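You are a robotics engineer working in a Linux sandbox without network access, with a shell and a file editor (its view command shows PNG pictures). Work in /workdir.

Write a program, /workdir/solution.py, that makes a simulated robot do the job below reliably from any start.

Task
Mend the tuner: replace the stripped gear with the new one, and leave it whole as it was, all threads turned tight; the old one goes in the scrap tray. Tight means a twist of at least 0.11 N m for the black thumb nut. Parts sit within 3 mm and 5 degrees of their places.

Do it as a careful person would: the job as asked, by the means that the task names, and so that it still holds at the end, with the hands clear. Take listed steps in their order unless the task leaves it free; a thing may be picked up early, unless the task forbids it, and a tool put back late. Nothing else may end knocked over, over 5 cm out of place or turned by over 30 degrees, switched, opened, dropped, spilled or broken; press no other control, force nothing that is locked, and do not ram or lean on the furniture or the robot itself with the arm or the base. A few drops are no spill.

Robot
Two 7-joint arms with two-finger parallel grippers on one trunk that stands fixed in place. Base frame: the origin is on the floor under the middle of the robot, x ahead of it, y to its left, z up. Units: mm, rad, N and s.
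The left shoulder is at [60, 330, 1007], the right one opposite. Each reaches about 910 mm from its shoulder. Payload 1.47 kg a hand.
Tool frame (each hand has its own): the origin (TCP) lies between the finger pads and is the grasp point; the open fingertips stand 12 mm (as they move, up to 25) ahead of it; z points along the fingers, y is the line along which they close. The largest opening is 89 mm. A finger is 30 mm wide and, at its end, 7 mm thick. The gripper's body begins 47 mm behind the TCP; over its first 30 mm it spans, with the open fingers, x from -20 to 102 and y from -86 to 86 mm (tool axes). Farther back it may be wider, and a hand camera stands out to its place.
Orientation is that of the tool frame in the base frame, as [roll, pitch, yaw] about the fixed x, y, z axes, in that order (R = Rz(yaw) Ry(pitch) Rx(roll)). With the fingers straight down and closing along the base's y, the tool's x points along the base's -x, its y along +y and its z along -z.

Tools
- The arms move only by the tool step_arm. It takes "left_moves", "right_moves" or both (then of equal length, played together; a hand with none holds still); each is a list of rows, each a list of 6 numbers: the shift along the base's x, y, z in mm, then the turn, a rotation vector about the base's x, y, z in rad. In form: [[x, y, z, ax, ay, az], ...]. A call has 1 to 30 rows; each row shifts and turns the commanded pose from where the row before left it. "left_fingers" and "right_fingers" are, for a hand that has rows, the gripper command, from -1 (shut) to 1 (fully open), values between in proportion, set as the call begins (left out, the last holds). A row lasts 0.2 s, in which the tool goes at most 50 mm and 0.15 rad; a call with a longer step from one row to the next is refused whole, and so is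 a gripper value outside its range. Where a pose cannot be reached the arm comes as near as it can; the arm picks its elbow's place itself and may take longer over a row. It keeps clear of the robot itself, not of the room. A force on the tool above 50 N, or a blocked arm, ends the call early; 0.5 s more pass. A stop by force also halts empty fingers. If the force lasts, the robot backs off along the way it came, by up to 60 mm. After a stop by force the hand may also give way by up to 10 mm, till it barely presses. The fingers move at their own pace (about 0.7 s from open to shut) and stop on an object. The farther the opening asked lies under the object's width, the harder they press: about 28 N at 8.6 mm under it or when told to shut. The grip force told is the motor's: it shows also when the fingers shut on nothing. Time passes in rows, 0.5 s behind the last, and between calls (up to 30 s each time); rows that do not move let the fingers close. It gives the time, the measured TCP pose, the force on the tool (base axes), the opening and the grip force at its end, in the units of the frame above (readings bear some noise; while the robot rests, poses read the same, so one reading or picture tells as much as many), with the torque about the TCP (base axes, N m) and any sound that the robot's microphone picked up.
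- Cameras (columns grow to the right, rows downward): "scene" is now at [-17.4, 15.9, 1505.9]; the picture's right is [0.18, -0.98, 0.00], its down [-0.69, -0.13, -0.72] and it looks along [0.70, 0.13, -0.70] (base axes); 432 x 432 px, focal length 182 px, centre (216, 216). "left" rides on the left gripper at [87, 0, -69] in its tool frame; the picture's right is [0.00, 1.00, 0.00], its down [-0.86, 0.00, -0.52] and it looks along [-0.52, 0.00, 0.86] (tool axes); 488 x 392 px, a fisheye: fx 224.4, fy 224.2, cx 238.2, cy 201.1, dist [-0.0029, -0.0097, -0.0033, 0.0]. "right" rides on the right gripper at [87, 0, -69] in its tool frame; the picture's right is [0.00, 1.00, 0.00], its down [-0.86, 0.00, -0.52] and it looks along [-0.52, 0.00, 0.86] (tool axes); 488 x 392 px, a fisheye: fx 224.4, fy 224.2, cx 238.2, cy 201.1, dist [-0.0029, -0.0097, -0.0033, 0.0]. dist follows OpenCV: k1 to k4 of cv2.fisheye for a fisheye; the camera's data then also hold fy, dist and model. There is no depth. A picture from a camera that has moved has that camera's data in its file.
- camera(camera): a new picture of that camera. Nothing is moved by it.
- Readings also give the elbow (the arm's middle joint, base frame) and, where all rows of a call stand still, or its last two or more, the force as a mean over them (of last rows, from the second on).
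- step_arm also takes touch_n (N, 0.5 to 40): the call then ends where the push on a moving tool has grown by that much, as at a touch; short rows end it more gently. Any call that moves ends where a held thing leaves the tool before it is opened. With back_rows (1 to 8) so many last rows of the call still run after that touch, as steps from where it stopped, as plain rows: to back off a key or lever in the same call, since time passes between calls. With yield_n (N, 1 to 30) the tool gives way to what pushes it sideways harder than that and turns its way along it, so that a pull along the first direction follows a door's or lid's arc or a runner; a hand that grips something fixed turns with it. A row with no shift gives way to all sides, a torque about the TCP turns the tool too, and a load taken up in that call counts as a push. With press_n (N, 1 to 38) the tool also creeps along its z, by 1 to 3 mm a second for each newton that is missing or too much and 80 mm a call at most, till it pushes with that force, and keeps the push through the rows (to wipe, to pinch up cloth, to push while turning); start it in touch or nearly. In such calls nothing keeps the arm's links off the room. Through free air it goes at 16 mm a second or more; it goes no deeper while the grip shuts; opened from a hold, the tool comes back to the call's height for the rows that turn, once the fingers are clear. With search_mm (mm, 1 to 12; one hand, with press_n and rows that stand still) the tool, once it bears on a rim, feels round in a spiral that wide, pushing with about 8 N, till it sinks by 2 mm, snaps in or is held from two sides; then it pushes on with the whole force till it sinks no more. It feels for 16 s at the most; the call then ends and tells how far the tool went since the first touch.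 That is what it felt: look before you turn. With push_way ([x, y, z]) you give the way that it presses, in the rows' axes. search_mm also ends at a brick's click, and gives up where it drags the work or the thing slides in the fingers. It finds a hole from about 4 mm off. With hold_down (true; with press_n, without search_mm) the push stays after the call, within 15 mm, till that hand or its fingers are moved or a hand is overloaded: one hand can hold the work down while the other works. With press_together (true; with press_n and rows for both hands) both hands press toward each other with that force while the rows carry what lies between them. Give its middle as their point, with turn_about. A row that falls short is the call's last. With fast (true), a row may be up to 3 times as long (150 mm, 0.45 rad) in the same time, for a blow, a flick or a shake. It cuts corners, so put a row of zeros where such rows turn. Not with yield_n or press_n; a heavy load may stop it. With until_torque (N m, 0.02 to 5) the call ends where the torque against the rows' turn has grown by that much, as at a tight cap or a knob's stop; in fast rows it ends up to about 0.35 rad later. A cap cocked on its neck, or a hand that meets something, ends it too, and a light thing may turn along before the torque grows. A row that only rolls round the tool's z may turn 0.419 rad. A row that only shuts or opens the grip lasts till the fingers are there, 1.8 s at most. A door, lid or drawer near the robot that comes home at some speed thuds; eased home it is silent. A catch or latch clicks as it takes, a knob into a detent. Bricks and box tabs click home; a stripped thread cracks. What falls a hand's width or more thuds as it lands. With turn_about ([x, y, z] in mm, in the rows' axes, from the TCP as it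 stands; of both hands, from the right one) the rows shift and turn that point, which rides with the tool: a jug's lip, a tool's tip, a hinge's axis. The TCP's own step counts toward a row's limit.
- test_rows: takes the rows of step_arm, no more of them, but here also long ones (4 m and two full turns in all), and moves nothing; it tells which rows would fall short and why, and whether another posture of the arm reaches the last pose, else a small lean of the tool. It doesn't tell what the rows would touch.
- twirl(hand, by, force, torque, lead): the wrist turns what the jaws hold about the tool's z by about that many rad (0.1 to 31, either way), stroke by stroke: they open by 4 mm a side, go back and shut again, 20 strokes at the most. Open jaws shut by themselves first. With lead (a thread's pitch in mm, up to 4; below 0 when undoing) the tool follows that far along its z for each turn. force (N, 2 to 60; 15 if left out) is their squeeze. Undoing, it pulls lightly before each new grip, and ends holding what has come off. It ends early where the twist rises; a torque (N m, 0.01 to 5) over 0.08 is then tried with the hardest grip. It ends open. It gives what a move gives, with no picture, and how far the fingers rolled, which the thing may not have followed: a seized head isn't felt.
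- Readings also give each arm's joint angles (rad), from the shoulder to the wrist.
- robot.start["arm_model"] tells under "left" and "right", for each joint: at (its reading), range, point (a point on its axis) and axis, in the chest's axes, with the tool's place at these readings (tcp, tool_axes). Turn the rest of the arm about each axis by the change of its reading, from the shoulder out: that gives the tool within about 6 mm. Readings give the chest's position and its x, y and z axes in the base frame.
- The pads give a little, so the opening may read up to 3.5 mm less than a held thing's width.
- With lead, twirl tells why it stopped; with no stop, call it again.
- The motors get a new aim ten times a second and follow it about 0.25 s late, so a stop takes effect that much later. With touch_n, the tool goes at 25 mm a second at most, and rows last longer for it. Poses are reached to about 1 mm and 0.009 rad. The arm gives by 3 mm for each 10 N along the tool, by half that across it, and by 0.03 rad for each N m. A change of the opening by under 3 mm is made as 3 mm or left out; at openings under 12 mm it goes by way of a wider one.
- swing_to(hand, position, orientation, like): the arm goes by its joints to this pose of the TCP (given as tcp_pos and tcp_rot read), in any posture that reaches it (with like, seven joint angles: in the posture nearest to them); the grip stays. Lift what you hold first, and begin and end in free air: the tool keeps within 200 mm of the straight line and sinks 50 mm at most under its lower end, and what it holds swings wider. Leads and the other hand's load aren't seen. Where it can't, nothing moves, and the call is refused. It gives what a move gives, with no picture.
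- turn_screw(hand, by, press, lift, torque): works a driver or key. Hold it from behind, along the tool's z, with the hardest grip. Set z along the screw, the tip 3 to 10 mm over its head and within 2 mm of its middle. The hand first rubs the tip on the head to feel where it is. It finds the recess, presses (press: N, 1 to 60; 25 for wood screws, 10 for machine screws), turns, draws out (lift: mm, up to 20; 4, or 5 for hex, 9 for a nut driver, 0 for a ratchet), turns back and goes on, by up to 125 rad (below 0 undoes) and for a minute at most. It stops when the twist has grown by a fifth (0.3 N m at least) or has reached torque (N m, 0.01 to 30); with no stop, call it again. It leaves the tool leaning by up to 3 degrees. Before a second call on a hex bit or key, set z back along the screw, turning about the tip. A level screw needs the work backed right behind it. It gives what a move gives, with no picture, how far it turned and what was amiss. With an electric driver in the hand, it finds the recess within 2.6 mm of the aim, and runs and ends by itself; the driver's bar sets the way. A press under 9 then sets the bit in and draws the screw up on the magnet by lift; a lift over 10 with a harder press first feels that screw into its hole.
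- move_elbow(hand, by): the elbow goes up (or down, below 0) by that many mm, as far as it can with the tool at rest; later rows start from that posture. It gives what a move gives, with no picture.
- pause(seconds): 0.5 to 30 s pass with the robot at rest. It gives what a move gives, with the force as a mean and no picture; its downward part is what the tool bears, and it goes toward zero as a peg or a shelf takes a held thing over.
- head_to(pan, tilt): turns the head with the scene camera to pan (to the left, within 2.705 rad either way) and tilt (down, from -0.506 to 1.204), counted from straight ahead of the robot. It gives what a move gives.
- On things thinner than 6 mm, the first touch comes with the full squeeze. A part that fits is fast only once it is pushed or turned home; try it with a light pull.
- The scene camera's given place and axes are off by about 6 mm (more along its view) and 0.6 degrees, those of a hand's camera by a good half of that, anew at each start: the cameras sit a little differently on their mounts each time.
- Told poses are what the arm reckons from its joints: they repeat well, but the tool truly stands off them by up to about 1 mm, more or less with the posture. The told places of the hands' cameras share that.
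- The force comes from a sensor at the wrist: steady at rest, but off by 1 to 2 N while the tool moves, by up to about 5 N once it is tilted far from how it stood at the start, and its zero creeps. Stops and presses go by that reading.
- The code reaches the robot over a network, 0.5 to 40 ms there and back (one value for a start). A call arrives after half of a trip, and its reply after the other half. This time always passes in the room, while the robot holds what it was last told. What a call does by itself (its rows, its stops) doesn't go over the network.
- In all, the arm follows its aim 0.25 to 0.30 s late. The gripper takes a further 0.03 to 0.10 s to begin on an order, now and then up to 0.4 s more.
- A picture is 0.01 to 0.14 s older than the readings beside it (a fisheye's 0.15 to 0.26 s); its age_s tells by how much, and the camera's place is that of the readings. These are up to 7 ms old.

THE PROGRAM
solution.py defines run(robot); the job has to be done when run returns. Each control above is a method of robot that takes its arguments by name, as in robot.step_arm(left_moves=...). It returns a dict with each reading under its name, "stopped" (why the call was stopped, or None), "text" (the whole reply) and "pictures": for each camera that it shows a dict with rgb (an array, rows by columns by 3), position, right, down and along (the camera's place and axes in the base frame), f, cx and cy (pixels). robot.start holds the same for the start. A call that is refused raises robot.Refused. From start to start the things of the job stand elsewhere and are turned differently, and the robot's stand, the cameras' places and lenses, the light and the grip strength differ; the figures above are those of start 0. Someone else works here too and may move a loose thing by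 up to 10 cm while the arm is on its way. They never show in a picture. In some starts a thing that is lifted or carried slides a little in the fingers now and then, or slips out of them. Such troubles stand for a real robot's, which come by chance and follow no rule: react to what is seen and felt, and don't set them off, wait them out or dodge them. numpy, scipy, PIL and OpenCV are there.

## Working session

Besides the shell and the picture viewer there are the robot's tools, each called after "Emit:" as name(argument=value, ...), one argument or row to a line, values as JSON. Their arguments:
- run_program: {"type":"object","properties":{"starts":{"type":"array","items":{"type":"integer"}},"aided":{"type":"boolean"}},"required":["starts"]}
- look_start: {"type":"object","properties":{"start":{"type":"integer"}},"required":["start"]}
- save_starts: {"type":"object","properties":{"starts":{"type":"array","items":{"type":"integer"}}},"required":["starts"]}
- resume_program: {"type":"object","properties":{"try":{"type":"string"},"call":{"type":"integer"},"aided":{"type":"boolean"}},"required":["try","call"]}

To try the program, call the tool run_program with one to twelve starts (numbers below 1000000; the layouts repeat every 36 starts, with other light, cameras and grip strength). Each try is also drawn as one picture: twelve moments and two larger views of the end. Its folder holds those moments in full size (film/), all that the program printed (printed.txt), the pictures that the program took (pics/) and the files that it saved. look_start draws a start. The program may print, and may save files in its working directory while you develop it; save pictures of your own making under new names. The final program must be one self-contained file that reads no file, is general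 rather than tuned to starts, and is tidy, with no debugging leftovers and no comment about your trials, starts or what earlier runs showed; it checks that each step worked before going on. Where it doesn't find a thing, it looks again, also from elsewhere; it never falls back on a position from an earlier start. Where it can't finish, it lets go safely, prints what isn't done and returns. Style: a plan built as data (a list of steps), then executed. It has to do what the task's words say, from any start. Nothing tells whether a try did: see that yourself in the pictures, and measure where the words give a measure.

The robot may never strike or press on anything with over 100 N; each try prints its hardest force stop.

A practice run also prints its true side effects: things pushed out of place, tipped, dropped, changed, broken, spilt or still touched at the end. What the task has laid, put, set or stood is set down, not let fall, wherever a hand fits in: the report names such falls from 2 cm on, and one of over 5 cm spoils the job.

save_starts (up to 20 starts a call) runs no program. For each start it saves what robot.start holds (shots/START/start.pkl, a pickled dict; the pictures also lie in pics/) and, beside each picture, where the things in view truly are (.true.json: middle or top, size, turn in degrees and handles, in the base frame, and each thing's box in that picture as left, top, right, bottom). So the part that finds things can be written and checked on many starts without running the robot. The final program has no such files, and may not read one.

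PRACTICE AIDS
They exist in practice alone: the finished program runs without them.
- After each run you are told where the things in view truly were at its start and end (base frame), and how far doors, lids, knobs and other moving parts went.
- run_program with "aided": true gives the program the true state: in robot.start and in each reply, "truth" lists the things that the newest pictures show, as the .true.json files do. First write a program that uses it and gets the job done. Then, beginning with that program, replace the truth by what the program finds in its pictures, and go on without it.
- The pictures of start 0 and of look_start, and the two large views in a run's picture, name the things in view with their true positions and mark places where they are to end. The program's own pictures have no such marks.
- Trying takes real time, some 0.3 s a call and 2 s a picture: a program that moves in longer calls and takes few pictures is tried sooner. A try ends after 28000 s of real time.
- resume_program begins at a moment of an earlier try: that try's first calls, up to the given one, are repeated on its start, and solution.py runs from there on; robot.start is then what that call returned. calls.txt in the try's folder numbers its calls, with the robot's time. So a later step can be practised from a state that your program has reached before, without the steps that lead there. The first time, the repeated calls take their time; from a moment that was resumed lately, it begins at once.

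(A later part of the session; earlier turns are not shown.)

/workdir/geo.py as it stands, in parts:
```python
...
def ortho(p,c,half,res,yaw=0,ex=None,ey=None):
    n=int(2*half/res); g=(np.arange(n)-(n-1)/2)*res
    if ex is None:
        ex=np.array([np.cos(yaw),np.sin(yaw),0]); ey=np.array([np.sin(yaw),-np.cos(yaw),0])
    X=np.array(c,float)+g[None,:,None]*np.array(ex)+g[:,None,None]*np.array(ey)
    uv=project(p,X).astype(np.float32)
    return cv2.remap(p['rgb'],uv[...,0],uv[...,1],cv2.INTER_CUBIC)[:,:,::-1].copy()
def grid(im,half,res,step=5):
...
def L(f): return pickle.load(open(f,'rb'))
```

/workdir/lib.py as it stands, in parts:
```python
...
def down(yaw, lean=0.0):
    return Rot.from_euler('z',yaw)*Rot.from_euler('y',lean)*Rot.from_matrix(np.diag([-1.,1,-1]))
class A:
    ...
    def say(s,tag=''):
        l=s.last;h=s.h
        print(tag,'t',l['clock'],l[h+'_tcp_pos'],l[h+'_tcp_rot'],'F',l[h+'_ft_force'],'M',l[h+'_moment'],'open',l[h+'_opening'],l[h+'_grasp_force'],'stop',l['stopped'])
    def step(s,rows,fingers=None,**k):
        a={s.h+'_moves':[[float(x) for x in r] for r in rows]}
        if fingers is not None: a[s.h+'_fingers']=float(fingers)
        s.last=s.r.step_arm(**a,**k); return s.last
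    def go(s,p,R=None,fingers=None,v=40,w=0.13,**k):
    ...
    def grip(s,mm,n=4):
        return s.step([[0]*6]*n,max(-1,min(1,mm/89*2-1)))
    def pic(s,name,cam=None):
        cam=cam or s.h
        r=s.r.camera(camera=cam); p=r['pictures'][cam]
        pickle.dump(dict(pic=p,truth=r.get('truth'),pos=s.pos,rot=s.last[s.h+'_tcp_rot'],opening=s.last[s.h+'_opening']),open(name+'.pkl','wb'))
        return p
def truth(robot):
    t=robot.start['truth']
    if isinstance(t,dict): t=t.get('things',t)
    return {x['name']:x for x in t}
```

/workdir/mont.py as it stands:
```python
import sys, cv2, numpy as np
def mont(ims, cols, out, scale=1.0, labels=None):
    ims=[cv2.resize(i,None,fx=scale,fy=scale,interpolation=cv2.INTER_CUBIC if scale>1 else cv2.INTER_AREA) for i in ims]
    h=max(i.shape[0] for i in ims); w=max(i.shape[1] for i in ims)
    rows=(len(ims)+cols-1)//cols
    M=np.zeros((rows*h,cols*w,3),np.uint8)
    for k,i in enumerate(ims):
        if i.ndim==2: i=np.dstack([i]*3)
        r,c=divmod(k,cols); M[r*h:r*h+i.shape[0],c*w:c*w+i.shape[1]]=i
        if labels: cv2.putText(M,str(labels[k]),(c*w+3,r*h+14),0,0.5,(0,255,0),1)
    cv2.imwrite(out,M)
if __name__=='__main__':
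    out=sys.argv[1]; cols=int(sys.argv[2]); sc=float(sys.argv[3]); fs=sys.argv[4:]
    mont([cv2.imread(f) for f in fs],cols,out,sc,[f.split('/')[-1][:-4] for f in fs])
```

View /workdir/v/a.png

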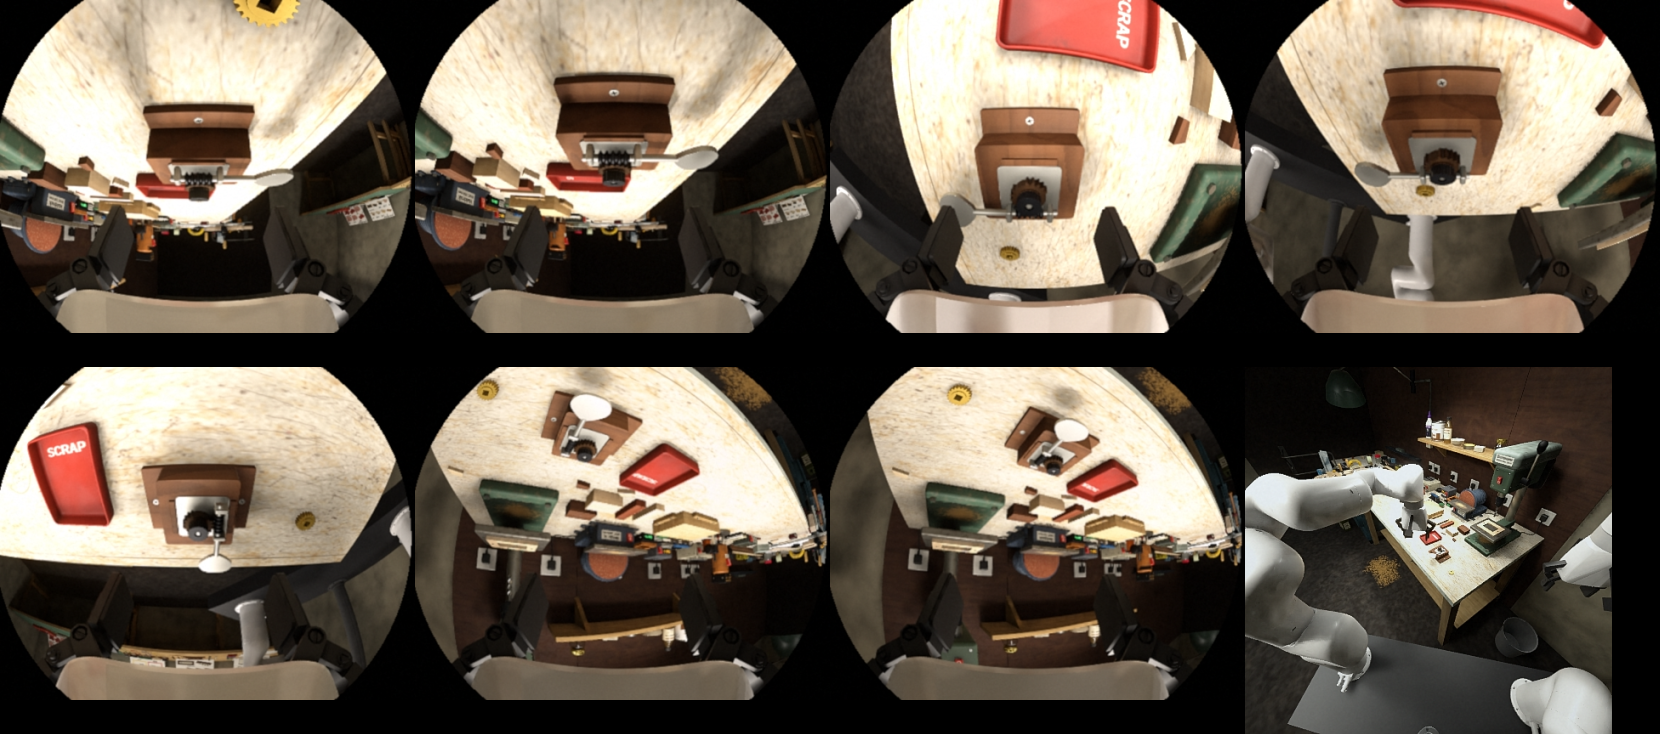

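View /workdir/v/b.png

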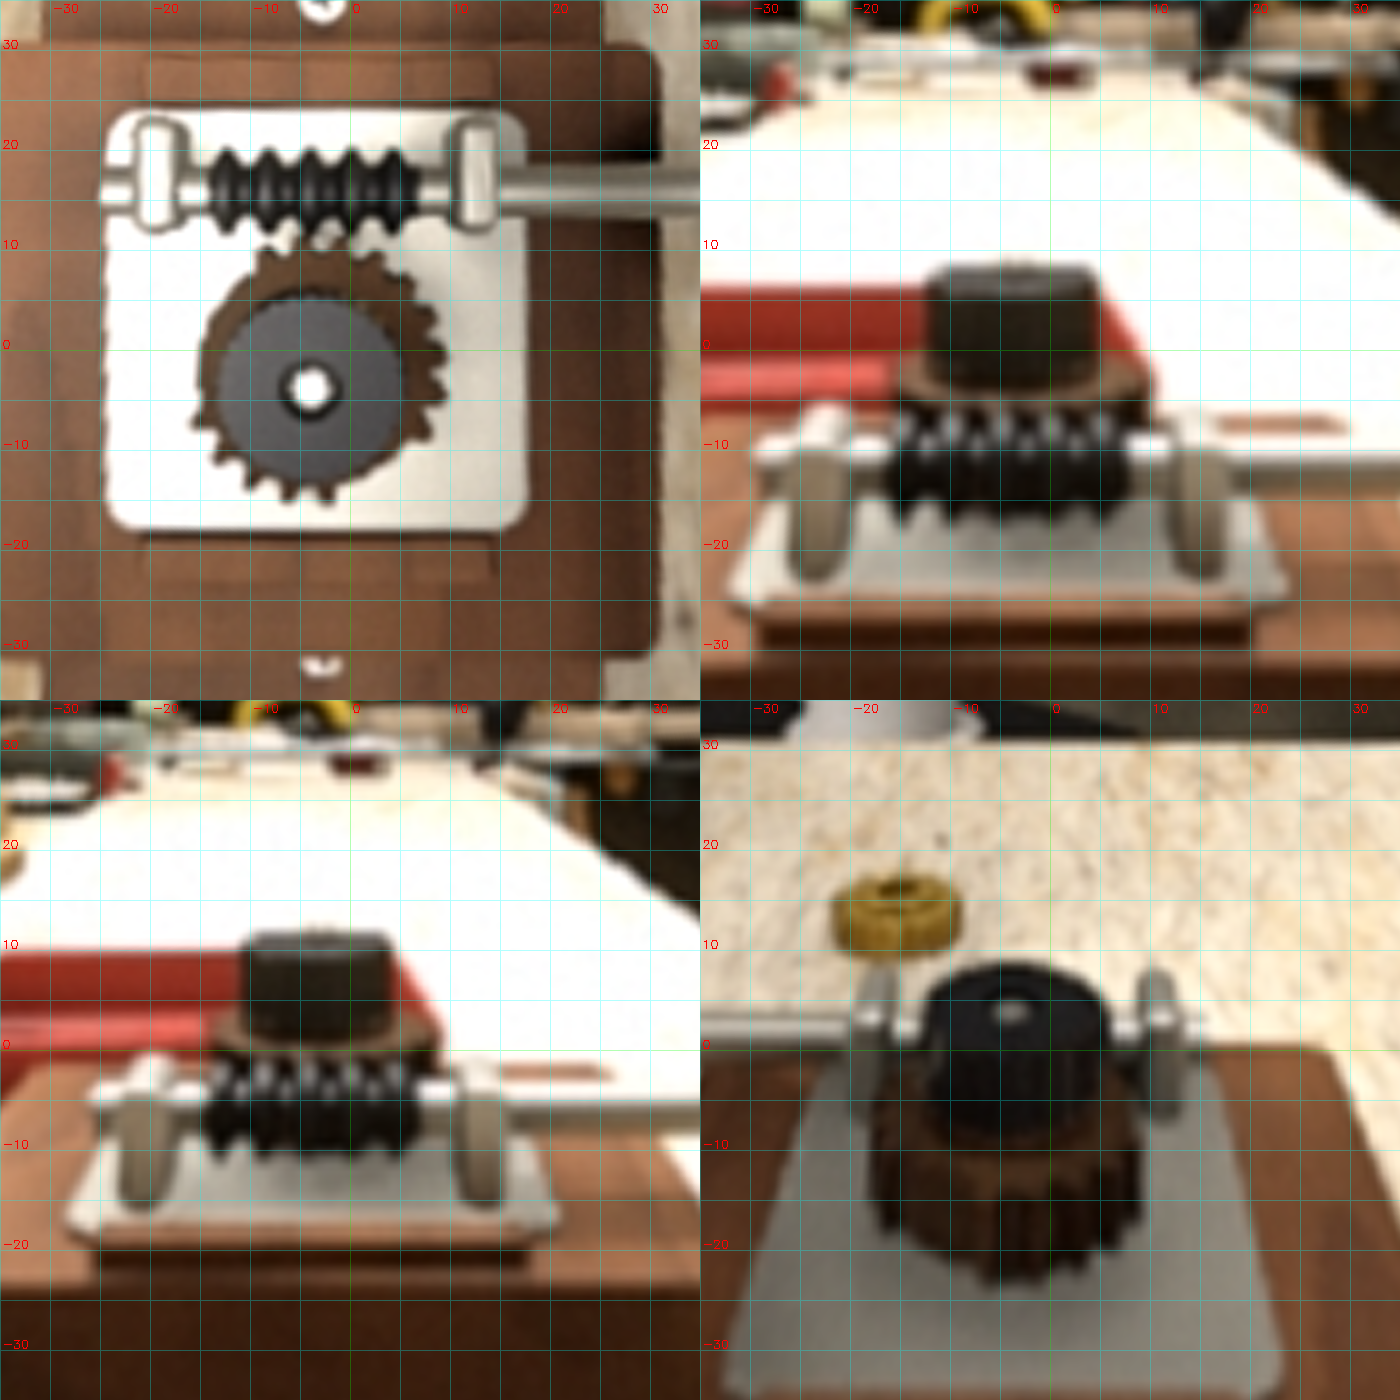

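```bash
cd /workdir; cat lib.py > solution.py; cat >> solution.py <<'E'
def run(robot):
    T=truth(robot)
    nut=np.array([601,63.9,914.])
    a=A(robot,'left')
    Y=np.pi/4
    u=np.array([1,1,0])/2**.5; w=np.array([-1,1,0])/2**.5
    spot=np.array([430,50,860.])
    a.go(spot+[0,0,100],down(Y)); a.say()
    for op in [89,50,36,28,18,0]:
        a.go(spot+[0,0,32],down(Y)); a.grip(op,6)
        a.pic(f'f{op}')
        a.step([[0,0,-1,0,0,0]]*25,touch_n=2); a.say(f'touch {op}')
        a.last=robot.pause(seconds=0.5); a.say('   rest')
    a.go(spot+[0,0,120],down(Y)); a.grip(34)
    a.go(nut+[0,0,60],down(Y)); a.go(nut+[0,0,40],down(Y)); a.say(); a.pic('c0')
    a.go([nut[0],nut[1],912+24],down(Y),v=5); a.go([nut[0],nut[1],912+24],down(Y),v=5); a.say(); a.pic('c1')
    a.grip(15,6); a.say('grip'); a.pic('c2')
    a.last=robot.twirl(hand='left',by=-6.28,force=30,lead=-0.7); print(a.last['text']); a.pic('c3')
    a.last=robot.twirl(hand='left',by=-31,force=15,lead=-0.7); print(a.last['text']); a.pic('c4')
E
```

```text
(no output)
```

Emit:
run_program(
  starts=[0],
  aided=true,
)

```text
start 0: the program ran to its end; ended at 150 s after 45 calls; force stops 0; side effects: none; picture: runs/005_start0/film.png
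truly, at the start (base frame, mm): new gear middle [483.0, -13.0, 865.0], turned 122.0 degrees; black thumb nut middle [601.0, 64.0, 914.0], turned -135.0 degrees; stripped gear middle [601.0, 64.0, 905.0], turned -135.0 degrees; scrap tray inside top [731.0, 137.0, 864.0], turned -140.0 degrees; maple chip middle [566.0, -226.0, 864.0], turned -158.0 degrees; drill switch middle [717.0, -165.0, 1249.0], turned to -12.0 degrees (shut -12.0, open 12.0); open gear tuner middle [577.0, 76.0, 893.0], turned -135.0 degrees; drill feed lever middle [705.0, -267.0, 1306.0], turned to -0.0 degrees (shut 0.0, open 100.0); drill chuck middle [757.0, -205.0, 1137.0], turned to 0.0 degrees (shut 0.0, open 360.0); drill quill middle [757.0, -205.0, 1210.0], slid to -0.0 (shut 0.0, open 60.0)
truly, at the end (base frame, mm): new gear middle [483.0, -13.0, 865.0], turned 122.0 degrees; black thumb nut middle [601.0, 64.0, 917.0], turned -48.0 degrees; stripped gear middle [601.0, 64.0, 905.0], turned -134.0 degrees; scrap tray inside top [731.0, 137.0, 864.0], turned -140.0 degrees; open gear tuner middle [576.0, 75.0, 893.0], turned -134.0 degrees; scrap tray middle [731.0, 137.0, 871.0], turned -140.0 degrees; walnut chip middle [742.0, -14.0, 865.0], turned -146.0 degrees; maple chip middle [803.0, 60.0, 865.0], turned -116.0 degrees; maple heel block middle [813.0, 7.0, 875.0], turned -135.0 degrees; walnut heel block middle [845.0, -67.0, 875.0], turned -135.0 degrees; maple chip middle [566.0, -226.0, 864.0], turned -158.0 degrees; mahogany brace middle [893.0, 48.0, 869.0], turned -135.0 degrees; maple brace middle [928.0, 90.0, 869.0], turned -135.0 degrees; drill chuck middle [757.0, -205.0, 1137.0], turned to 0.0 degrees (shut 0.0, open 360.0); drill switch middle [717.0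, -165.0, 1249.0], turned to -12.0 degrees (shut -12.0, open 12.0); drill feed lever middle [705.0, -267.0, 1306.0], turned to -0.0 degrees (shut 0.0, open 100.0)
truly, parts that move: drill switch turns from -12 (shut) to 12 (open) degrees: -12 at the start, -12 to -12 on the way, -12 at the end; drill feed lever turns from 0 (shut) to 100 (open) degrees: -0 at the start, -0 to -0 on the way, -0 at the end; drill chuck turns from 0 (shut) to 360 (open) degrees: 0 at the start, 0 to 0 on the way, 0 at the end; drill quill slides from 0 (shut) to 60 (open) mm: -0 at the start, -0 to -0 on the way, -0 at the end; beige wood slides from 0 (shut) to 15 (open) mm: 0 at the start, 0 to 0 on the way, 0 at the end; beige wood slides from 0 (shut) to 4 (open) mm: 0 at the start, 0 to 0 on the way, 0 at the end
9.9, 883.8] [3.14, 0.005, -2.358] F [0.1, -0.1, 0.3] M [0.01, 0.03, 0.0] open 18.0 0.2 stop None
touch 0 t 42.9 [430.2, 50.0, 882.9] [-3.138, 0.0, -2.358] F [0.1, 0.0, 0.6] M [0.0, 0.01, 0.0] open 0.0 22.6 stop stopped in row 11 (left hand): the force on the tool changed by as much as was asked; the commanded pose now lies on the row's line, as far along as the tool got
   rest t 43.9 [430.2, 50.0, 882.9] [-3.138, 0.0, -2.358] F [0.2, 0.1, 0.5] M [-0.01, 0.03, 0.0] open 0.0 23.0 stop None
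 t 49.1 [601.5, 64.1, 954.8] [-3.138, 0.0, -2.36] F [-0.1, 0.0, 0.7] M [0.01, 0.0, 0.0] open 34.0 0.0 stop None
 t 51.2 [600.9, 63.8, 936.0] [3.14, 0.0, -2.354] F [0.1, 0.0, 0.1] M [-0.01, 0.03, -0.01] open 34.0 0.0 stop None
grip t 53.2 [600.9, 63.9, 936.1] [3.14, 0.0, -2.354] F [0.3, -0.4, 0.0] M [0.03, 0.02, 0.0] open 18.0 18.5 stop None
clock: 85.7
left_tcp_pos: [600.4, 64.4, 937.1]
left_tcp_rot: [3.135, -0.002, 0.77]
left_ft_force: [0.0, -0.1, 0.2]
left_mean force: [-0.46, 0.15, 1.11]
left_moment: [0.0, 0.0, 0.0]
left_opening: 27.5
left_grasp_force: 0.1
left_joint angles: [0.869, 0.522, -0.538, 1.497, 0.279, 1.19, 1.058]
left_elbow: [199.9, 206.0, 1237.8]
right_tcp_pos: [362.0, -148.3, 1151.2]
right_tcp_rot: [-3.14, -0.002, -3.14]
right_ft_force: [-0.1, -0.4, 0.2]
right_mean force: [-0.02, -0.42, 0.13]
right_moment: [0.05, -0.01, 0.01]
right_opening: 88.7
right_grasp_force: 0.0
right_joint angles: [1.049, -0.415, -0.368, 1.883, -0.147, 1.651, -2.447]
right_elbow: [39.9, -403.1, 1295.1]
chest position: [-0.1, -0.0, 1007.2]
chest axes: [[1.0, 0.0, 0.0], [0.0, 1.0, 0.0], [0.0, 0.0, 1.0]]
head pan, tilt: [0.185, 0.773]
fingers rolled: -6.283
strokes: 4
clock: 150.2
left_tcp_pos: [600.3, 64.0, 939.8]
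left_tcp_rot: [3.129, 0.014, 2.696]
left_ft_force: [0.3, 0.2, 0.1]
left_mean force: [0.29, 0.19, -0.06]
left_moment: [-0.02, 0.06, 0.0]
left_opening: 27.5
left_grasp_force: 0.0
left_joint angles: [0.827, 0.503, -0.473, 1.503, 0.227, 1.18, 3.018]
left_elbow: [200.9, 211.9, 1241.3]
right_tcp_pos: [362.0, -148.3, 1151.1]
right_tcp_rot: [-3.14, -0.002, -3.14]
right_ft_force: [0.1, -0.4, -0.1]
right_mean force: [-0.01, -0.36, -0.11]
right_moment: [0.06, 0.03, -0.01]
right_opening: 88.7
right_grasp_force: 0.1
right_joint angles: [1.047, -0.415, -0.368, 1.883, -0.147, 1.651, -2.447]
right_elbow: [39.9, -403.1, 1295.1]
chest position: [-0.1, -0.0, 1007.2]
chest axes: [[1.0, 0.0, 0.0], [0.0, 1.0, 0.0], [0.0, 0.0, 1.0]]
head pan, tilt: [0.185, 0.773]
fingers rolled: -14.486
strokes: 6
```

```bash
cd /workdir; head -16 runs/005_start0/printed.txt | cut -c1-170; python3 -c "
from mont import *
from geo import *
ims=[L(f'runs/005_start0/{k}.pkl')['pic']['rgb'][130:392,110:370,::-1].copy() for k in ['f89','f36','f18','f0','c0','c1','c2','c3','c4']]
mont(ims,3,'v/a.png',1.8)
"
```

```text
 t 2.0 [430.0, 49.3, 960.0] [3.141, -0.003, -2.351] F [0.4, 0.2, 0.5] M [-0.04, 0.06, 0.0] open 88.7 0.1 stop None
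touch 89 t 10.0 [429.9, 50.1, 870.7] [3.142, 0.002, -2.362] F [0.0, 0.3, 0.7] M [-0.02, 0.01, 0.01] open 88.7 0.0 stop stopped in row 24 (left hand): the force on the too
   rest t 11.1 [430.1, 50.0, 870.7] [3.142, 0.002, -2.362] F [0.0, -0.1, 0.4] M [0.01, 0.01, -0.01] open 88.7 0.2 stop None
touch 50 t 17.0 [430.5, 50.2, 881.2] [-3.138, 0.002, -2.353] F [-0.3, 0.2, 0.7] M [-0.01, -0.01, 0.0] open 50.0 0.1 stop stopped in row 13 (left hand): the force on the t
   rest t 18.0 [429.5, 50.2, 881.2] [-3.138, 0.002, -2.353] F [0.1, -0.1, 0.1] M [0.01, 0.02, 0.0] open 50.0 0.1 stop None
touch 36 t 23.5 [430.4, 50.4, 883.0] [-3.14, 0.002, -2.361] F [0.0, 0.1, 0.7] M [0.02, 0.03, 0.0] open 36.0 0.2 stop stopped in row 11 (left hand): the force on the tool 
   rest t 24.5 [430.4, 50.4, 883.1] [-3.14, 0.002, -2.361] F [-0.2, 0.3, 0.2] M [0.02, 0.01, 0.01] open 36.0 0.2 stop None
touch 28 t 29.8 [429.5, 50.1, 883.8] [3.138, -0.005, -2.352] F [0.3, -0.1, 0.4] M [0.01, 0.03, 0.0] open 28.1 0.0 stop stopped in row 10 (left hand): the force on the too
   rest t 30.8 [429.5, 50.1, 883.8] [3.138, -0.005, -2.352] F [0.1, 0.0, 0.3] M [-0.01, 0.03, 0.0] open 28.1 0.2 stop None
touch 18 t 36.4 [430.1, 49.9, 883.8] [3.14, 0.005, -2.358] F [0.3, -0.1, 0.4] M [0.01, 0.04, 0.0] open 18.0 0.0 stop stopped in row 10 (left hand): the force on the tool 
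   rest t 37.4 [430.1, 49.9, 883.8] [3.14, 0.005, -2.358] F [0.1, -0.1, 0.3] M [0.01, 0.03, 0.0] open 18.0 0.2 stop None
touch 0 t 42.9 [430.2, 50.0, 882.9] [-3.138, 0.0, -2.358] F [0.1, 0.0, 0.6] M [0.0, 0.01, 0.0] open 0.0 22.6 stop stopped in row 11 (left hand): the force on the tool cha
   rest t 43.9 [430.2, 50.0, 882.9] [-3.138, 0.0, -2.358] F [0.2, 0.1, 0.5] M [-0.01, 0.03, 0.0] open 0.0 23.0 stop None
 t 49.1 [601.5, 64.1, 954.8] [-3.138, 0.0, -2.36] F [-0.1, 0.0, 0.7] M [0.01, 0.0, 0.0] open 34.0 0.0 stop None
 t 51.2 [600.9, 63.8, 936.0] [3.14, 0.0, -2.354] F [0.1, 0.0, 0.1] M [-0.01, 0.03, -0.01] open 34.0 0.0 stop None
grip t 53.2 [600.9, 63.9, 936.1] [3.14, 0.0, -2.354] F [0.3, -0.4, 0.0] M [0.03, 0.02, 0.0] open 18.0 18.5 stop None
```

View /workdir/v/a.png

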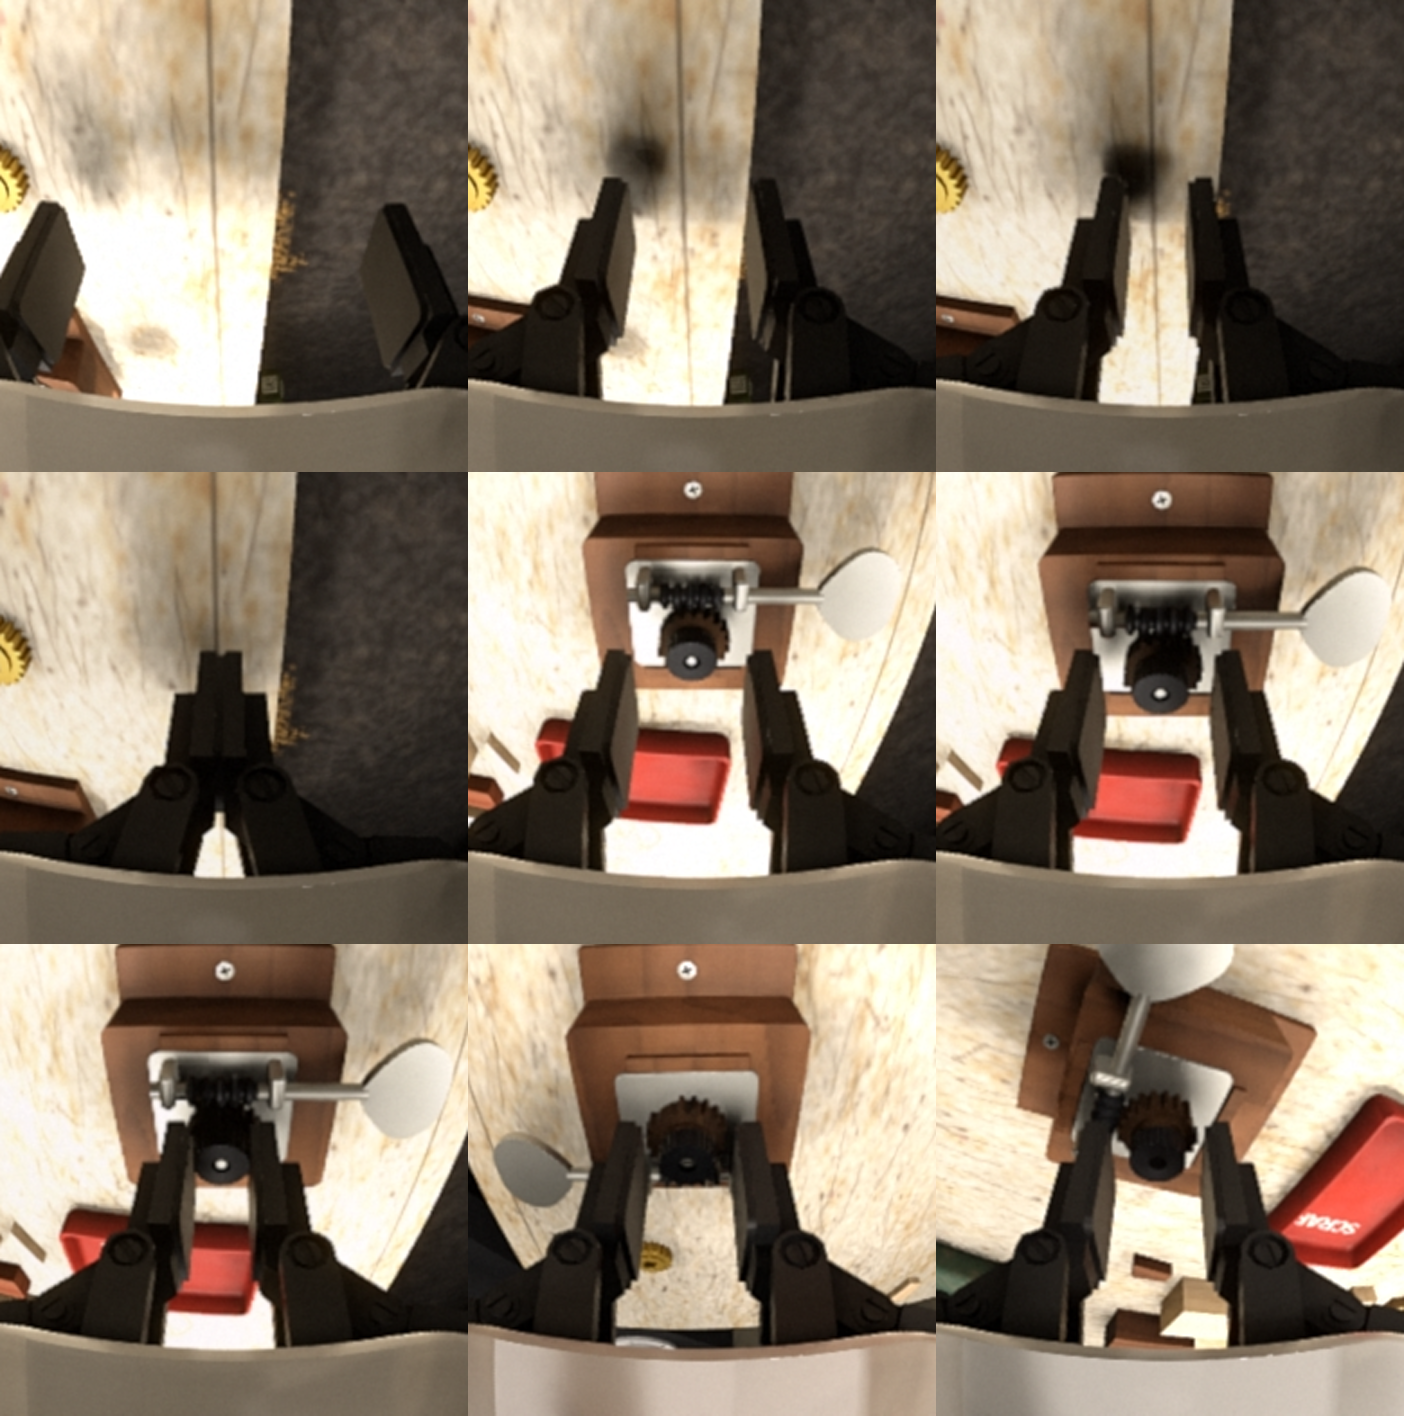

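```bash
cd /workdir; tail -5 runs/005_start0/calls.txt; cat >> lib.py <<'E'
def brief(a,tag=''):
    import re
    t=a.last['text']
    keep=[l for l in t.split('\n') if not re.match(r'(right_|left_|chest|head|clock)',l)]
    a.say(tag); print('     ',keep, a.last[a.h+'_joint angles'])
def tr(a,names=('black thumb nut','stripped gear','new gear','open gear tuner')):
    t=a.r.camera(camera=a.h)['truth']
    print('   truth',[(x['name'][:7],x['centre'],x['yaw'],x['tilt']) for x in t if x['name'] in names])
E
cat lib.py > solution.py; cat >> solution.py <<'E'
def run(robot):
    nut=np.array([601,63.9,914.])
    a=A(robot,'left')
    Y=np.pi/4
    u=np.array([1,1,0])/2**.5; w=np.array([-1,1,0])/2**.5
    for k in range(6):
        a.last=robot.twirl(hand='left',by=-6.28,force=15,lead=-0.8); brief(a); tr(a); a.pic(f'c{k}')
        if a.last['left_opening']<20: break
    a.step([[0,0,1,0,0,0]]*15,touch_n=3); brief(a); tr(a); a.pic('d0')
E
```

```text
41 53.2 s camera
42 85.7 s twirl
43 85.7 s camera
44 150.2 s twirl
45 150.2 s camera
```

Emit:
resume_program(
  try="runs/005_start0",
  call=45,
  aided=true,
)

```text
start 0: the program ran to its end; ended at 269 s after 12 calls; force stops 0; side effects: tn nut is still touched; picture: runs/006_start0/film.png
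truly, at the start (base frame, mm): new gear middle [483.0, -13.0, 865.0], turned 122.0 degrees; black thumb nut middle [601.0, 64.0, 914.0], turned -135.0 degrees; stripped gear middle [601.0, 64.0, 905.0], turned -135.0 degrees; scrap tray inside top [731.0, 137.0, 864.0], turned -140.0 degrees; maple chip middle [566.0, -226.0, 864.0], turned -158.0 degrees; drill switch middle [717.0, -165.0, 1249.0], turned to -12.0 degrees (shut -12.0, open 12.0); open gear tuner middle [577.0, 76.0, 893.0], turned -135.0 degrees; drill feed lever middle [705.0, -267.0, 1306.0], turned to -0.0 degrees (shut 0.0, open 100.0); drill chuck middle [757.0, -205.0, 1137.0], turned to 0.0 degrees (shut 0.0, open 360.0); drill quill middle [757.0, -205.0, 1210.0], slid to -0.0 (shut 0.0, open 60.0)
truly, at the end (base frame, mm): new gear middle [483.0, -13.0, 865.0], turned 122.0 degrees; black thumb nut middle [600.0, 64.0, 940.0], turned -64.0 degrees; stripped gear middle [600.0, 64.0, 905.0], turned -135.0 degrees; scrap tray inside top [731.0, 137.0, 864.0], turned -140.0 degrees; open gear tuner middle [576.0, 76.0, 893.0], turned -135.0 degrees; scrap tray middle [731.0, 137.0, 871.0], turned -140.0 degrees; walnut chip middle [742.0, -14.0, 865.0], turned -146.0 degrees; maple chip middle [803.0, 60.0, 865.0], turned -116.0 degrees; maple heel block middle [813.0, 7.0, 875.0], turned -135.0 degrees; walnut heel block middle [845.0, -67.0, 875.0], turned -135.0 degrees; maple chip middle [566.0, -226.0, 864.0], turned -158.0 degrees; mahogany brace middle [893.0, 48.0, 869.0], turned -135.0 degrees; maple brace middle [928.0, 90.0, 869.0], turned -135.0 degrees; drill chuck middle [757.0, -205.0, 1137.0], turned to 0.0 degrees (shut 0.0, open 360.0); drill switch middle [717.0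, -165.0, 1249.0], turned to -12.0 degrees (shut -12.0, open 12.0); drill feed lever middle [705.0, -267.0, 1306.0], turned to -0.0 degrees (shut 0.0, open 100.0)
truly, parts that move: drill switch turns from -12 (shut) to 12 (open) degrees: -12 at the start, -12 to -12 on the way, -12 at the end; drill feed lever turns from 0 (shut) to 100 (open) degrees: -0 at the start, -0 to -0 on the way, -0 at the end; drill chuck turns from 0 (shut) to 360 (open) degrees: 0 at the start, 0 to 0 on the way, 0 at the end; drill quill slides from 0 (shut) to 60 (open) mm: -0 at the start, -0 to -0 on the way, -0 at the end
 t 188.0 [599.5, 64.1, 941.9] [3.129, 0.016, 2.689] F [0.1, 0.2, 0.4] M [-0.04, 0.03, 0.0] open 27.5 0.0 stop None
      ['fingers rolled: -6.283', 'strokes: 3'] [0.77, 0.483, -0.394, 1.506, 0.183, 1.175, 3.039]
   truth [('new gea', [483.0, -13.0, 865.0], 122.0, 0), ('black t', [601.0, 64.0, 917.0], -45.0, 0), ('strippe', [601.0, 64.0, 905.0], -134.0, 0), ('open ge', [576.0, 75.0, 893.0], -134.0, 0)]
 t 243.5 [599.5, 64.4, 941.6] [-3.124, -0.01, -0.461] F [0.4, 0.1, 0.3] M [-0.02, 0.05, -0.01] open 27.5 0.0 stop None
      ['fingers rolled: -6.283', 'strokes: 4'] [0.356, 0.461, 0.138, 1.503, -0.086, 1.173, 0.051]
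   truth [('new gea', [483.0, -13.0, 865.0], 122.0, 0), ('black t', [601.0, 64.0, 918.0], -45.0, 0), ('strippe', [601.0, 64.0, 905.0], -134.0, 0), ('open ge', [576.0, 76.0, 893.0], -134.0, 0)]
 t 265.4 [599.1, 63.3, 947.9] [3.121, 0.005, 2.337] F [0.3, 0.2, -0.1] M [-0.05, 0.05, -0.01] open 17.7 28.0 stop it has come off its thread and is still held
      ['fingers rolled: -5.934', 'strokes: 3', 'stopped: it has come off its thread and is still held'] [0.677, 0.466, -0.271, 1.492, 0.11, 1.189, 2.731]
   truth [('new gea', [483.0, -13.0, 865.0], 122.0, 0), ('black t', [600.0, 63.0, 925.0], -64.0, 4), ('strippe', [600.0, 64.0, 905.0], -135.0, 0), ('open ge', [576.0, 76.0, 893.0], -135.0, 0)]
 t 269.0 [598.7, 63.5, 963.3] [3.119, 0.005, 2.337] F [0.3, 0.3, 0.1] M [-0.04, 0.05, -0.02] open 17.7 27.9 stop None
      ["left joints allow a turn about the tool's z of: [6.109, -0.349]"] [0.677, 0.457, -0.272, 1.461, 0.106, 1.227, 2.733]
   truth [('new gea', [483.0, -13.0, 865.0], 122.0, 0), ('black t', [600.0, 64.0, 940.0], -64.0, 4), ('strippe', [600.0, 64.0, 905.0], -135.0, 0), ('open ge', [576.0, 76.0, 893.0], -135.0, 0)]
```

```bash
cd /workdir; tail -3 runs/006_start0/calls.txt; cat lib.py > solution.py; cat >> solution.py <<'E'
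def run(robot):
    nut=np.array([600.3,63.9,914.])
    a=A(robot,'left')
    Y=np.pi/4
    u=np.array([1,1,0])/2**.5; w=np.array([-1,1,0])/2**.5
    a.pic('n0')
    a.go(a.pos+[0,0,30]); 
    for y in [4.5,3.5,2.5,1.5,Y]: a.go(a.pos,down(y))
    a.say(); a.pic('n1')
    spot=np.array([440,-60,860.])
    a.go(spot+[0,0,130]); a.go(spot+[0,0,32],down(Y)); a.pic('n2')
    a.step([[0,0,-1,0,0,0]]*25,touch_n=2); a.say('set'); tr(a)
    a.grip(36); a.pic('n3'); tr(a); a.go(spot+[0,0,120]); 
    a.go(nut+[0,0,70]); a.go(nut+70*u+[0,0,20],down(Y)); a.pic('t0')
    a.go(nut+[0,0,30],down(Y)); a.pic('t1')
    g=nut+5*u; g[2]=902+23.8
    a.grip(38)
    a.go(g,down(Y),v=4); a.go(g,down(Y),v=4); a.say('at gear'); a.pic('t2')
    a.grip(22,6); a.say('grip'); a.pic('t3'); tr(a)
    for k in range(5):
        a.step([[0,0,1,0,0,0]]*4+[[0]*6]*2); a.say('lift'); tr(a)
    a.pic('t4')
    a.go(a.pos+[0,0,20]); a.pic('t5')
    tray=np.array([700,130,864.])
    a.go([tray[0],tray[1],960]); a.go(tray+[0,0,35],down(Y)); a.say()
    a.step([[0,0,-1,0,0,0]]*25,touch_n=2); a.say('set'); tr(a)
    a.grip(38); a.pic('t6'); a.go(a.pos+[0,0,80]); 
    a.go(nut+70*u+[0,0,20],down(Y)); a.pic('p0')
    a.go(nut+[0,0,30],down(Y)); a.pic('p1')
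    a.go(nut+[0,0,14],down(Y)); a.pic('p2')
    a.go(nut+[0,0,50],down(Y))
    a.go(nut-20*u+[0,0,35],down(np.pi/4,-0.6)); a.say(); a.pic('p3')
    a.go(nut+[0,0,60],down(Y))
    a.go(nut+[0,0,60],down(Y+1.5))
    a.go(nut+[0,0,60],down(Y+np.pi))
    a.go(nut+[0,0,14],down(Y+np.pi)); a.pic('p4')
    a.go(nut+20*u+[0,0,30],down(Y+np.pi,-0.6)); a.say(); a.pic('p5')
    a.go(nut+[0,0,60],down(Y+np.pi))
    a.go(nut+[0,0,60],down(Y+1.5))
    a.go(nut+[0,0,60],down(Y))
E
```

```text
55 269.0 s step_arm
56 269.0 s camera
57 269.0 s camera
```

Emit:
resume_program(
  try="runs/006_start0",
  call=57,
  aided=true,
)

```text
start 0: the program ran to its end; ended at 339 s after 68 calls; force stops 0; side effects: none; picture: runs/007_start0/film.png
truly, at the start (base frame, mm): new gear middle [483.0, -13.0, 865.0], turned 122.0 degrees; black thumb nut middle [601.0, 64.0, 914.0], turned -135.0 degrees; stripped gear middle [601.0, 64.0, 905.0], turned -135.0 degrees; scrap tray inside top [731.0, 137.0, 864.0], turned -140.0 degrees; maple chip middle [566.0, -226.0, 864.0], turned -158.0 degrees; drill switch middle [717.0, -165.0, 1249.0], turned to -12.0 degrees (shut -12.0, open 12.0); open gear tuner middle [577.0, 76.0, 893.0], turned -135.0 degrees; drill feed lever middle [705.0, -267.0, 1306.0], turned to -0.0 degrees (shut 0.0, open 100.0); drill chuck middle [757.0, -205.0, 1137.0], turned to 0.0 degrees (shut 0.0, open 360.0); drill quill middle [757.0, -205.0, 1210.0], slid to -0.0 (shut 0.0, open 60.0)
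truly, at the end (base frame, mm): new gear middle [483.0, -13.0, 865.0], turned 122.0 degrees; black thumb nut middle [440.0, -61.0, 864.0], turned 28.0 degrees; stripped gear middle [698.0, 126.0, 878.0], turned -121.0 degrees; open gear tuner middle [576.0, 76.0, 893.0], turned -135.0 degrees; scrap tray middle [731.0, 136.0, 871.0], turned -139.0 degrees; walnut chip middle [742.0, -14.0, 865.0], turned -146.0 degrees; maple chip middle [803.0, 60.0, 865.0], turned -116.0 degrees; maple heel block middle [813.0, 7.0, 875.0], turned -135.0 degrees; walnut heel block middle [845.0, -67.0, 875.0], turned -135.0 degrees; maple chip middle [566.0, -226.0, 864.0], turned -158.0 degrees; mahogany brace middle [893.0, 48.0, 869.0], turned -135.0 degrees; maple brace middle [928.0, 90.0, 869.0], turned -135.0 degrees; drill chuck middle [757.0, -205.0, 1137.0], turned to 0.0 degrees (shut 0.0, open 360.0); drill switch middle [717.0, -165.0, 1249.0], turned to -12.0 degrees (shut -12.0, open 12.0); drill quill middle [757.0, -205.0, 1210.0], slid to -0.0 (shut 0.0, open 60.0); drill feed lever middle [705.0, -267.0, 1306.0], turned to -0.0 degrees (shut 0.0, open 100.0)
truly, parts that move: drill switch turns from -12 (shut) to 12 (open) degrees: -12 at the start, -12 to -12 on the way, -12 at the end; drill feed lever turns from 0 (shut) to 100 (open) degrees: -0 at the start, -0 to -0 on the way, -0 at the end; drill chuck turns from 0 (shut) to 360 (open) degrees: 0 at the start, 0 to 0 on the way, 0 at the end; drill quill slides from 0 (shut) to 60 (open) mm: -0 at the start, -0 to -0 on the way, -0 at the end; beige wood slides from 0 (shut) to 15 (open) mm: 0 at the start, 0 to 0 on the way, 0 at the end; beige wood slides from 0 (shut) to 4 (open) mm: 0 at the start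, 0 to 0 on the way, 0 at the end
5, -0.002, -2.361] F [0.1, 0.0, 0.0] M [0.0, 0.03, -0.02] open 38.8 0.0 stop None
grip t 297.9 [604.6, 67.0, 925.5] [3.135, -0.002, -2.361] F [0.1, 0.2, 0.3] M [-0.04, 0.02, -0.01] open 27.5 16.2 stop None
   truth [('new gea', [483.0, -13.0, 865.0], 122.0, 0), ('strippe', [601.0, 63.0, 905.0], -135.0, 0), ('open ge', [577.0, 75.0, 893.0], -135.0, 0)]
lift t 299.7 [604.7, 67.0, 929.4] [3.135, -0.002, -2.361] F [0.2, 0.1, -0.4] M [-0.03, 0.04, -0.01] open 27.5 16.2 stop None
   truth [('new gea', [483.0, -13.0, 865.0], 122.0, 0), ('strippe', [601.0, 63.0, 909.0], -135.0, 0), ('open ge', [577.0, 75.0, 893.0], -135.0, 0)]
lift t 301.5 [604.5, 67.1, 933.2] [3.135, -0.002, -2.361] F [0.3, -0.1, -0.4] M [0.01, 0.06, -0.01] open 27.5 15.9 stop None
   truth [('new gea', [483.0, -13.0, 865.0], 122.0, 0), ('strippe', [601.0, 63.0, 913.0], -135.0, 0), ('open ge', [577.0, 75.0, 893.0], -135.0, 0)]
lift t 303.2 [604.3, 67.3, 937.7] [3.135, -0.002, -2.361] F [0.3, 0.3, -0.2] M [-0.05, 0.04, -0.02] open 27.5 16.7 stop None
   truth [('new gea', [483.0, -13.0, 865.0], 122.0, 0), ('strippe', [601.0, 63.0, 917.0], -135.0, 0), ('open ge', [577.0, 75.0, 893.0], -135.0, 0)]
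lift t 305.0 [604.2, 67.5, 941.2] [3.135, -0.002, -2.361] F [0.1, 0.1, -0.4] M [-0.01, 0.03, -0.02] open 27.5 16.2 stop None
   truth [('new gea', [483.0, -13.0, 865.0], 122.0, 0), ('strippe', [601.0, 63.0, 921.0], -135.0, 0), ('open ge', [577.0, 75.0, 893.0], -135.0, 0)]
lift t 306.8 [604.2, 67.5, 945.2] [3.135, -0.002, -2.361] F [0.2, 0.2, -0.3] M [-0.05, 0.03, -0.01] open 27.5 16.4 stop None
   truth [('new gea', [483.0, -13.0, 865.0], 122.0, 0), ('strippe', [601.0, 63.0, 925.0], -135.0, 0), ('open ge', [577.0, 75.0, 893.0], -135.0, 0)]
 t 309.9 [700.6, 129.8, 905.2] [-3.136, 0.0, -2.353] F [-1.9, 1.1, 8.5] M [0.04, 0.31, -0.04] open 27.5 16.3 stop None
set t 310.9 [700.7, 129.8, 905.3] [-3.138, 0.0, -2.353] F [0.2, 0.4, 0.7] M [-0.02, 0.05, -0.01] open 27.5 16.5 stop stopped in row 2 (left hand): the force on the tool changed by as much as was asked; the commanded pose now lies on the row's line, as far along as the tool got
   truth [('new gea', [483.0, -13.0, 865.0], 122.0, 0), ('strippe', [697.0, 126.0, 885.0], -136.0, 12), ('open ge', [577.0, 75.0, 893.0], -135.0, 0)]
 t 320.6 [587.0, 48.5, 950.4] [3.14, 0.598, -2.36] F [-0.8, 0.2, 0.3] M [-0.05, -0.08, -0.09] open 37.6 0.0 stop None
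 t 331.1 [613.6, 77.8, 941.1] [-3.14, 0.597, 0.782] F [0.7, 0.9, 0.1] M [-0.11, 0.09, 0.01] open 37.6 0.1 stop None
```

```bash
cd /workdir; python3 -c "
from mont import *
from geo import *
D='runs/007_start0/'
ims=[L(D+f'{k}.pkl')['pic']['rgb'][170:320,160:310,::-1].copy() for k in ['n0','n1','n2','n3','t1','t3','t4','t5','t6','p1','p2','p4']]
mont(ims,4,'v/a.png',2.7)
u=np.array([1,1,0])/2**.5; w=np.array([-1,1,0])/2**.5
c=np.array([601,63.8,910.])+4*u-4*w
o=[]
for k in ['t0','p0']:
    p=L(D+k+'.pkl')['pic']
    o.append(grid(ortho(p,c,20,0.07,ex=w,ey=u),20,0.07))
for k,ex,cc in [('p3',w,c),('p5',-w,np.array([601,63.8,910.])-4*u+4*w)]:
    p=L(D+k+'.pkl')['pic']; print(p['position']-c)
    o.append(grid(ortho(p,cc,20,0.07,ex=ex,ey=[0,0,-1]),20,0.07))
mont(o,2,'v/b.png')
"
```

```text
[-97.55685425 -93.2         48.7       ]
[86.44314575 91.8        39.6       ]
```

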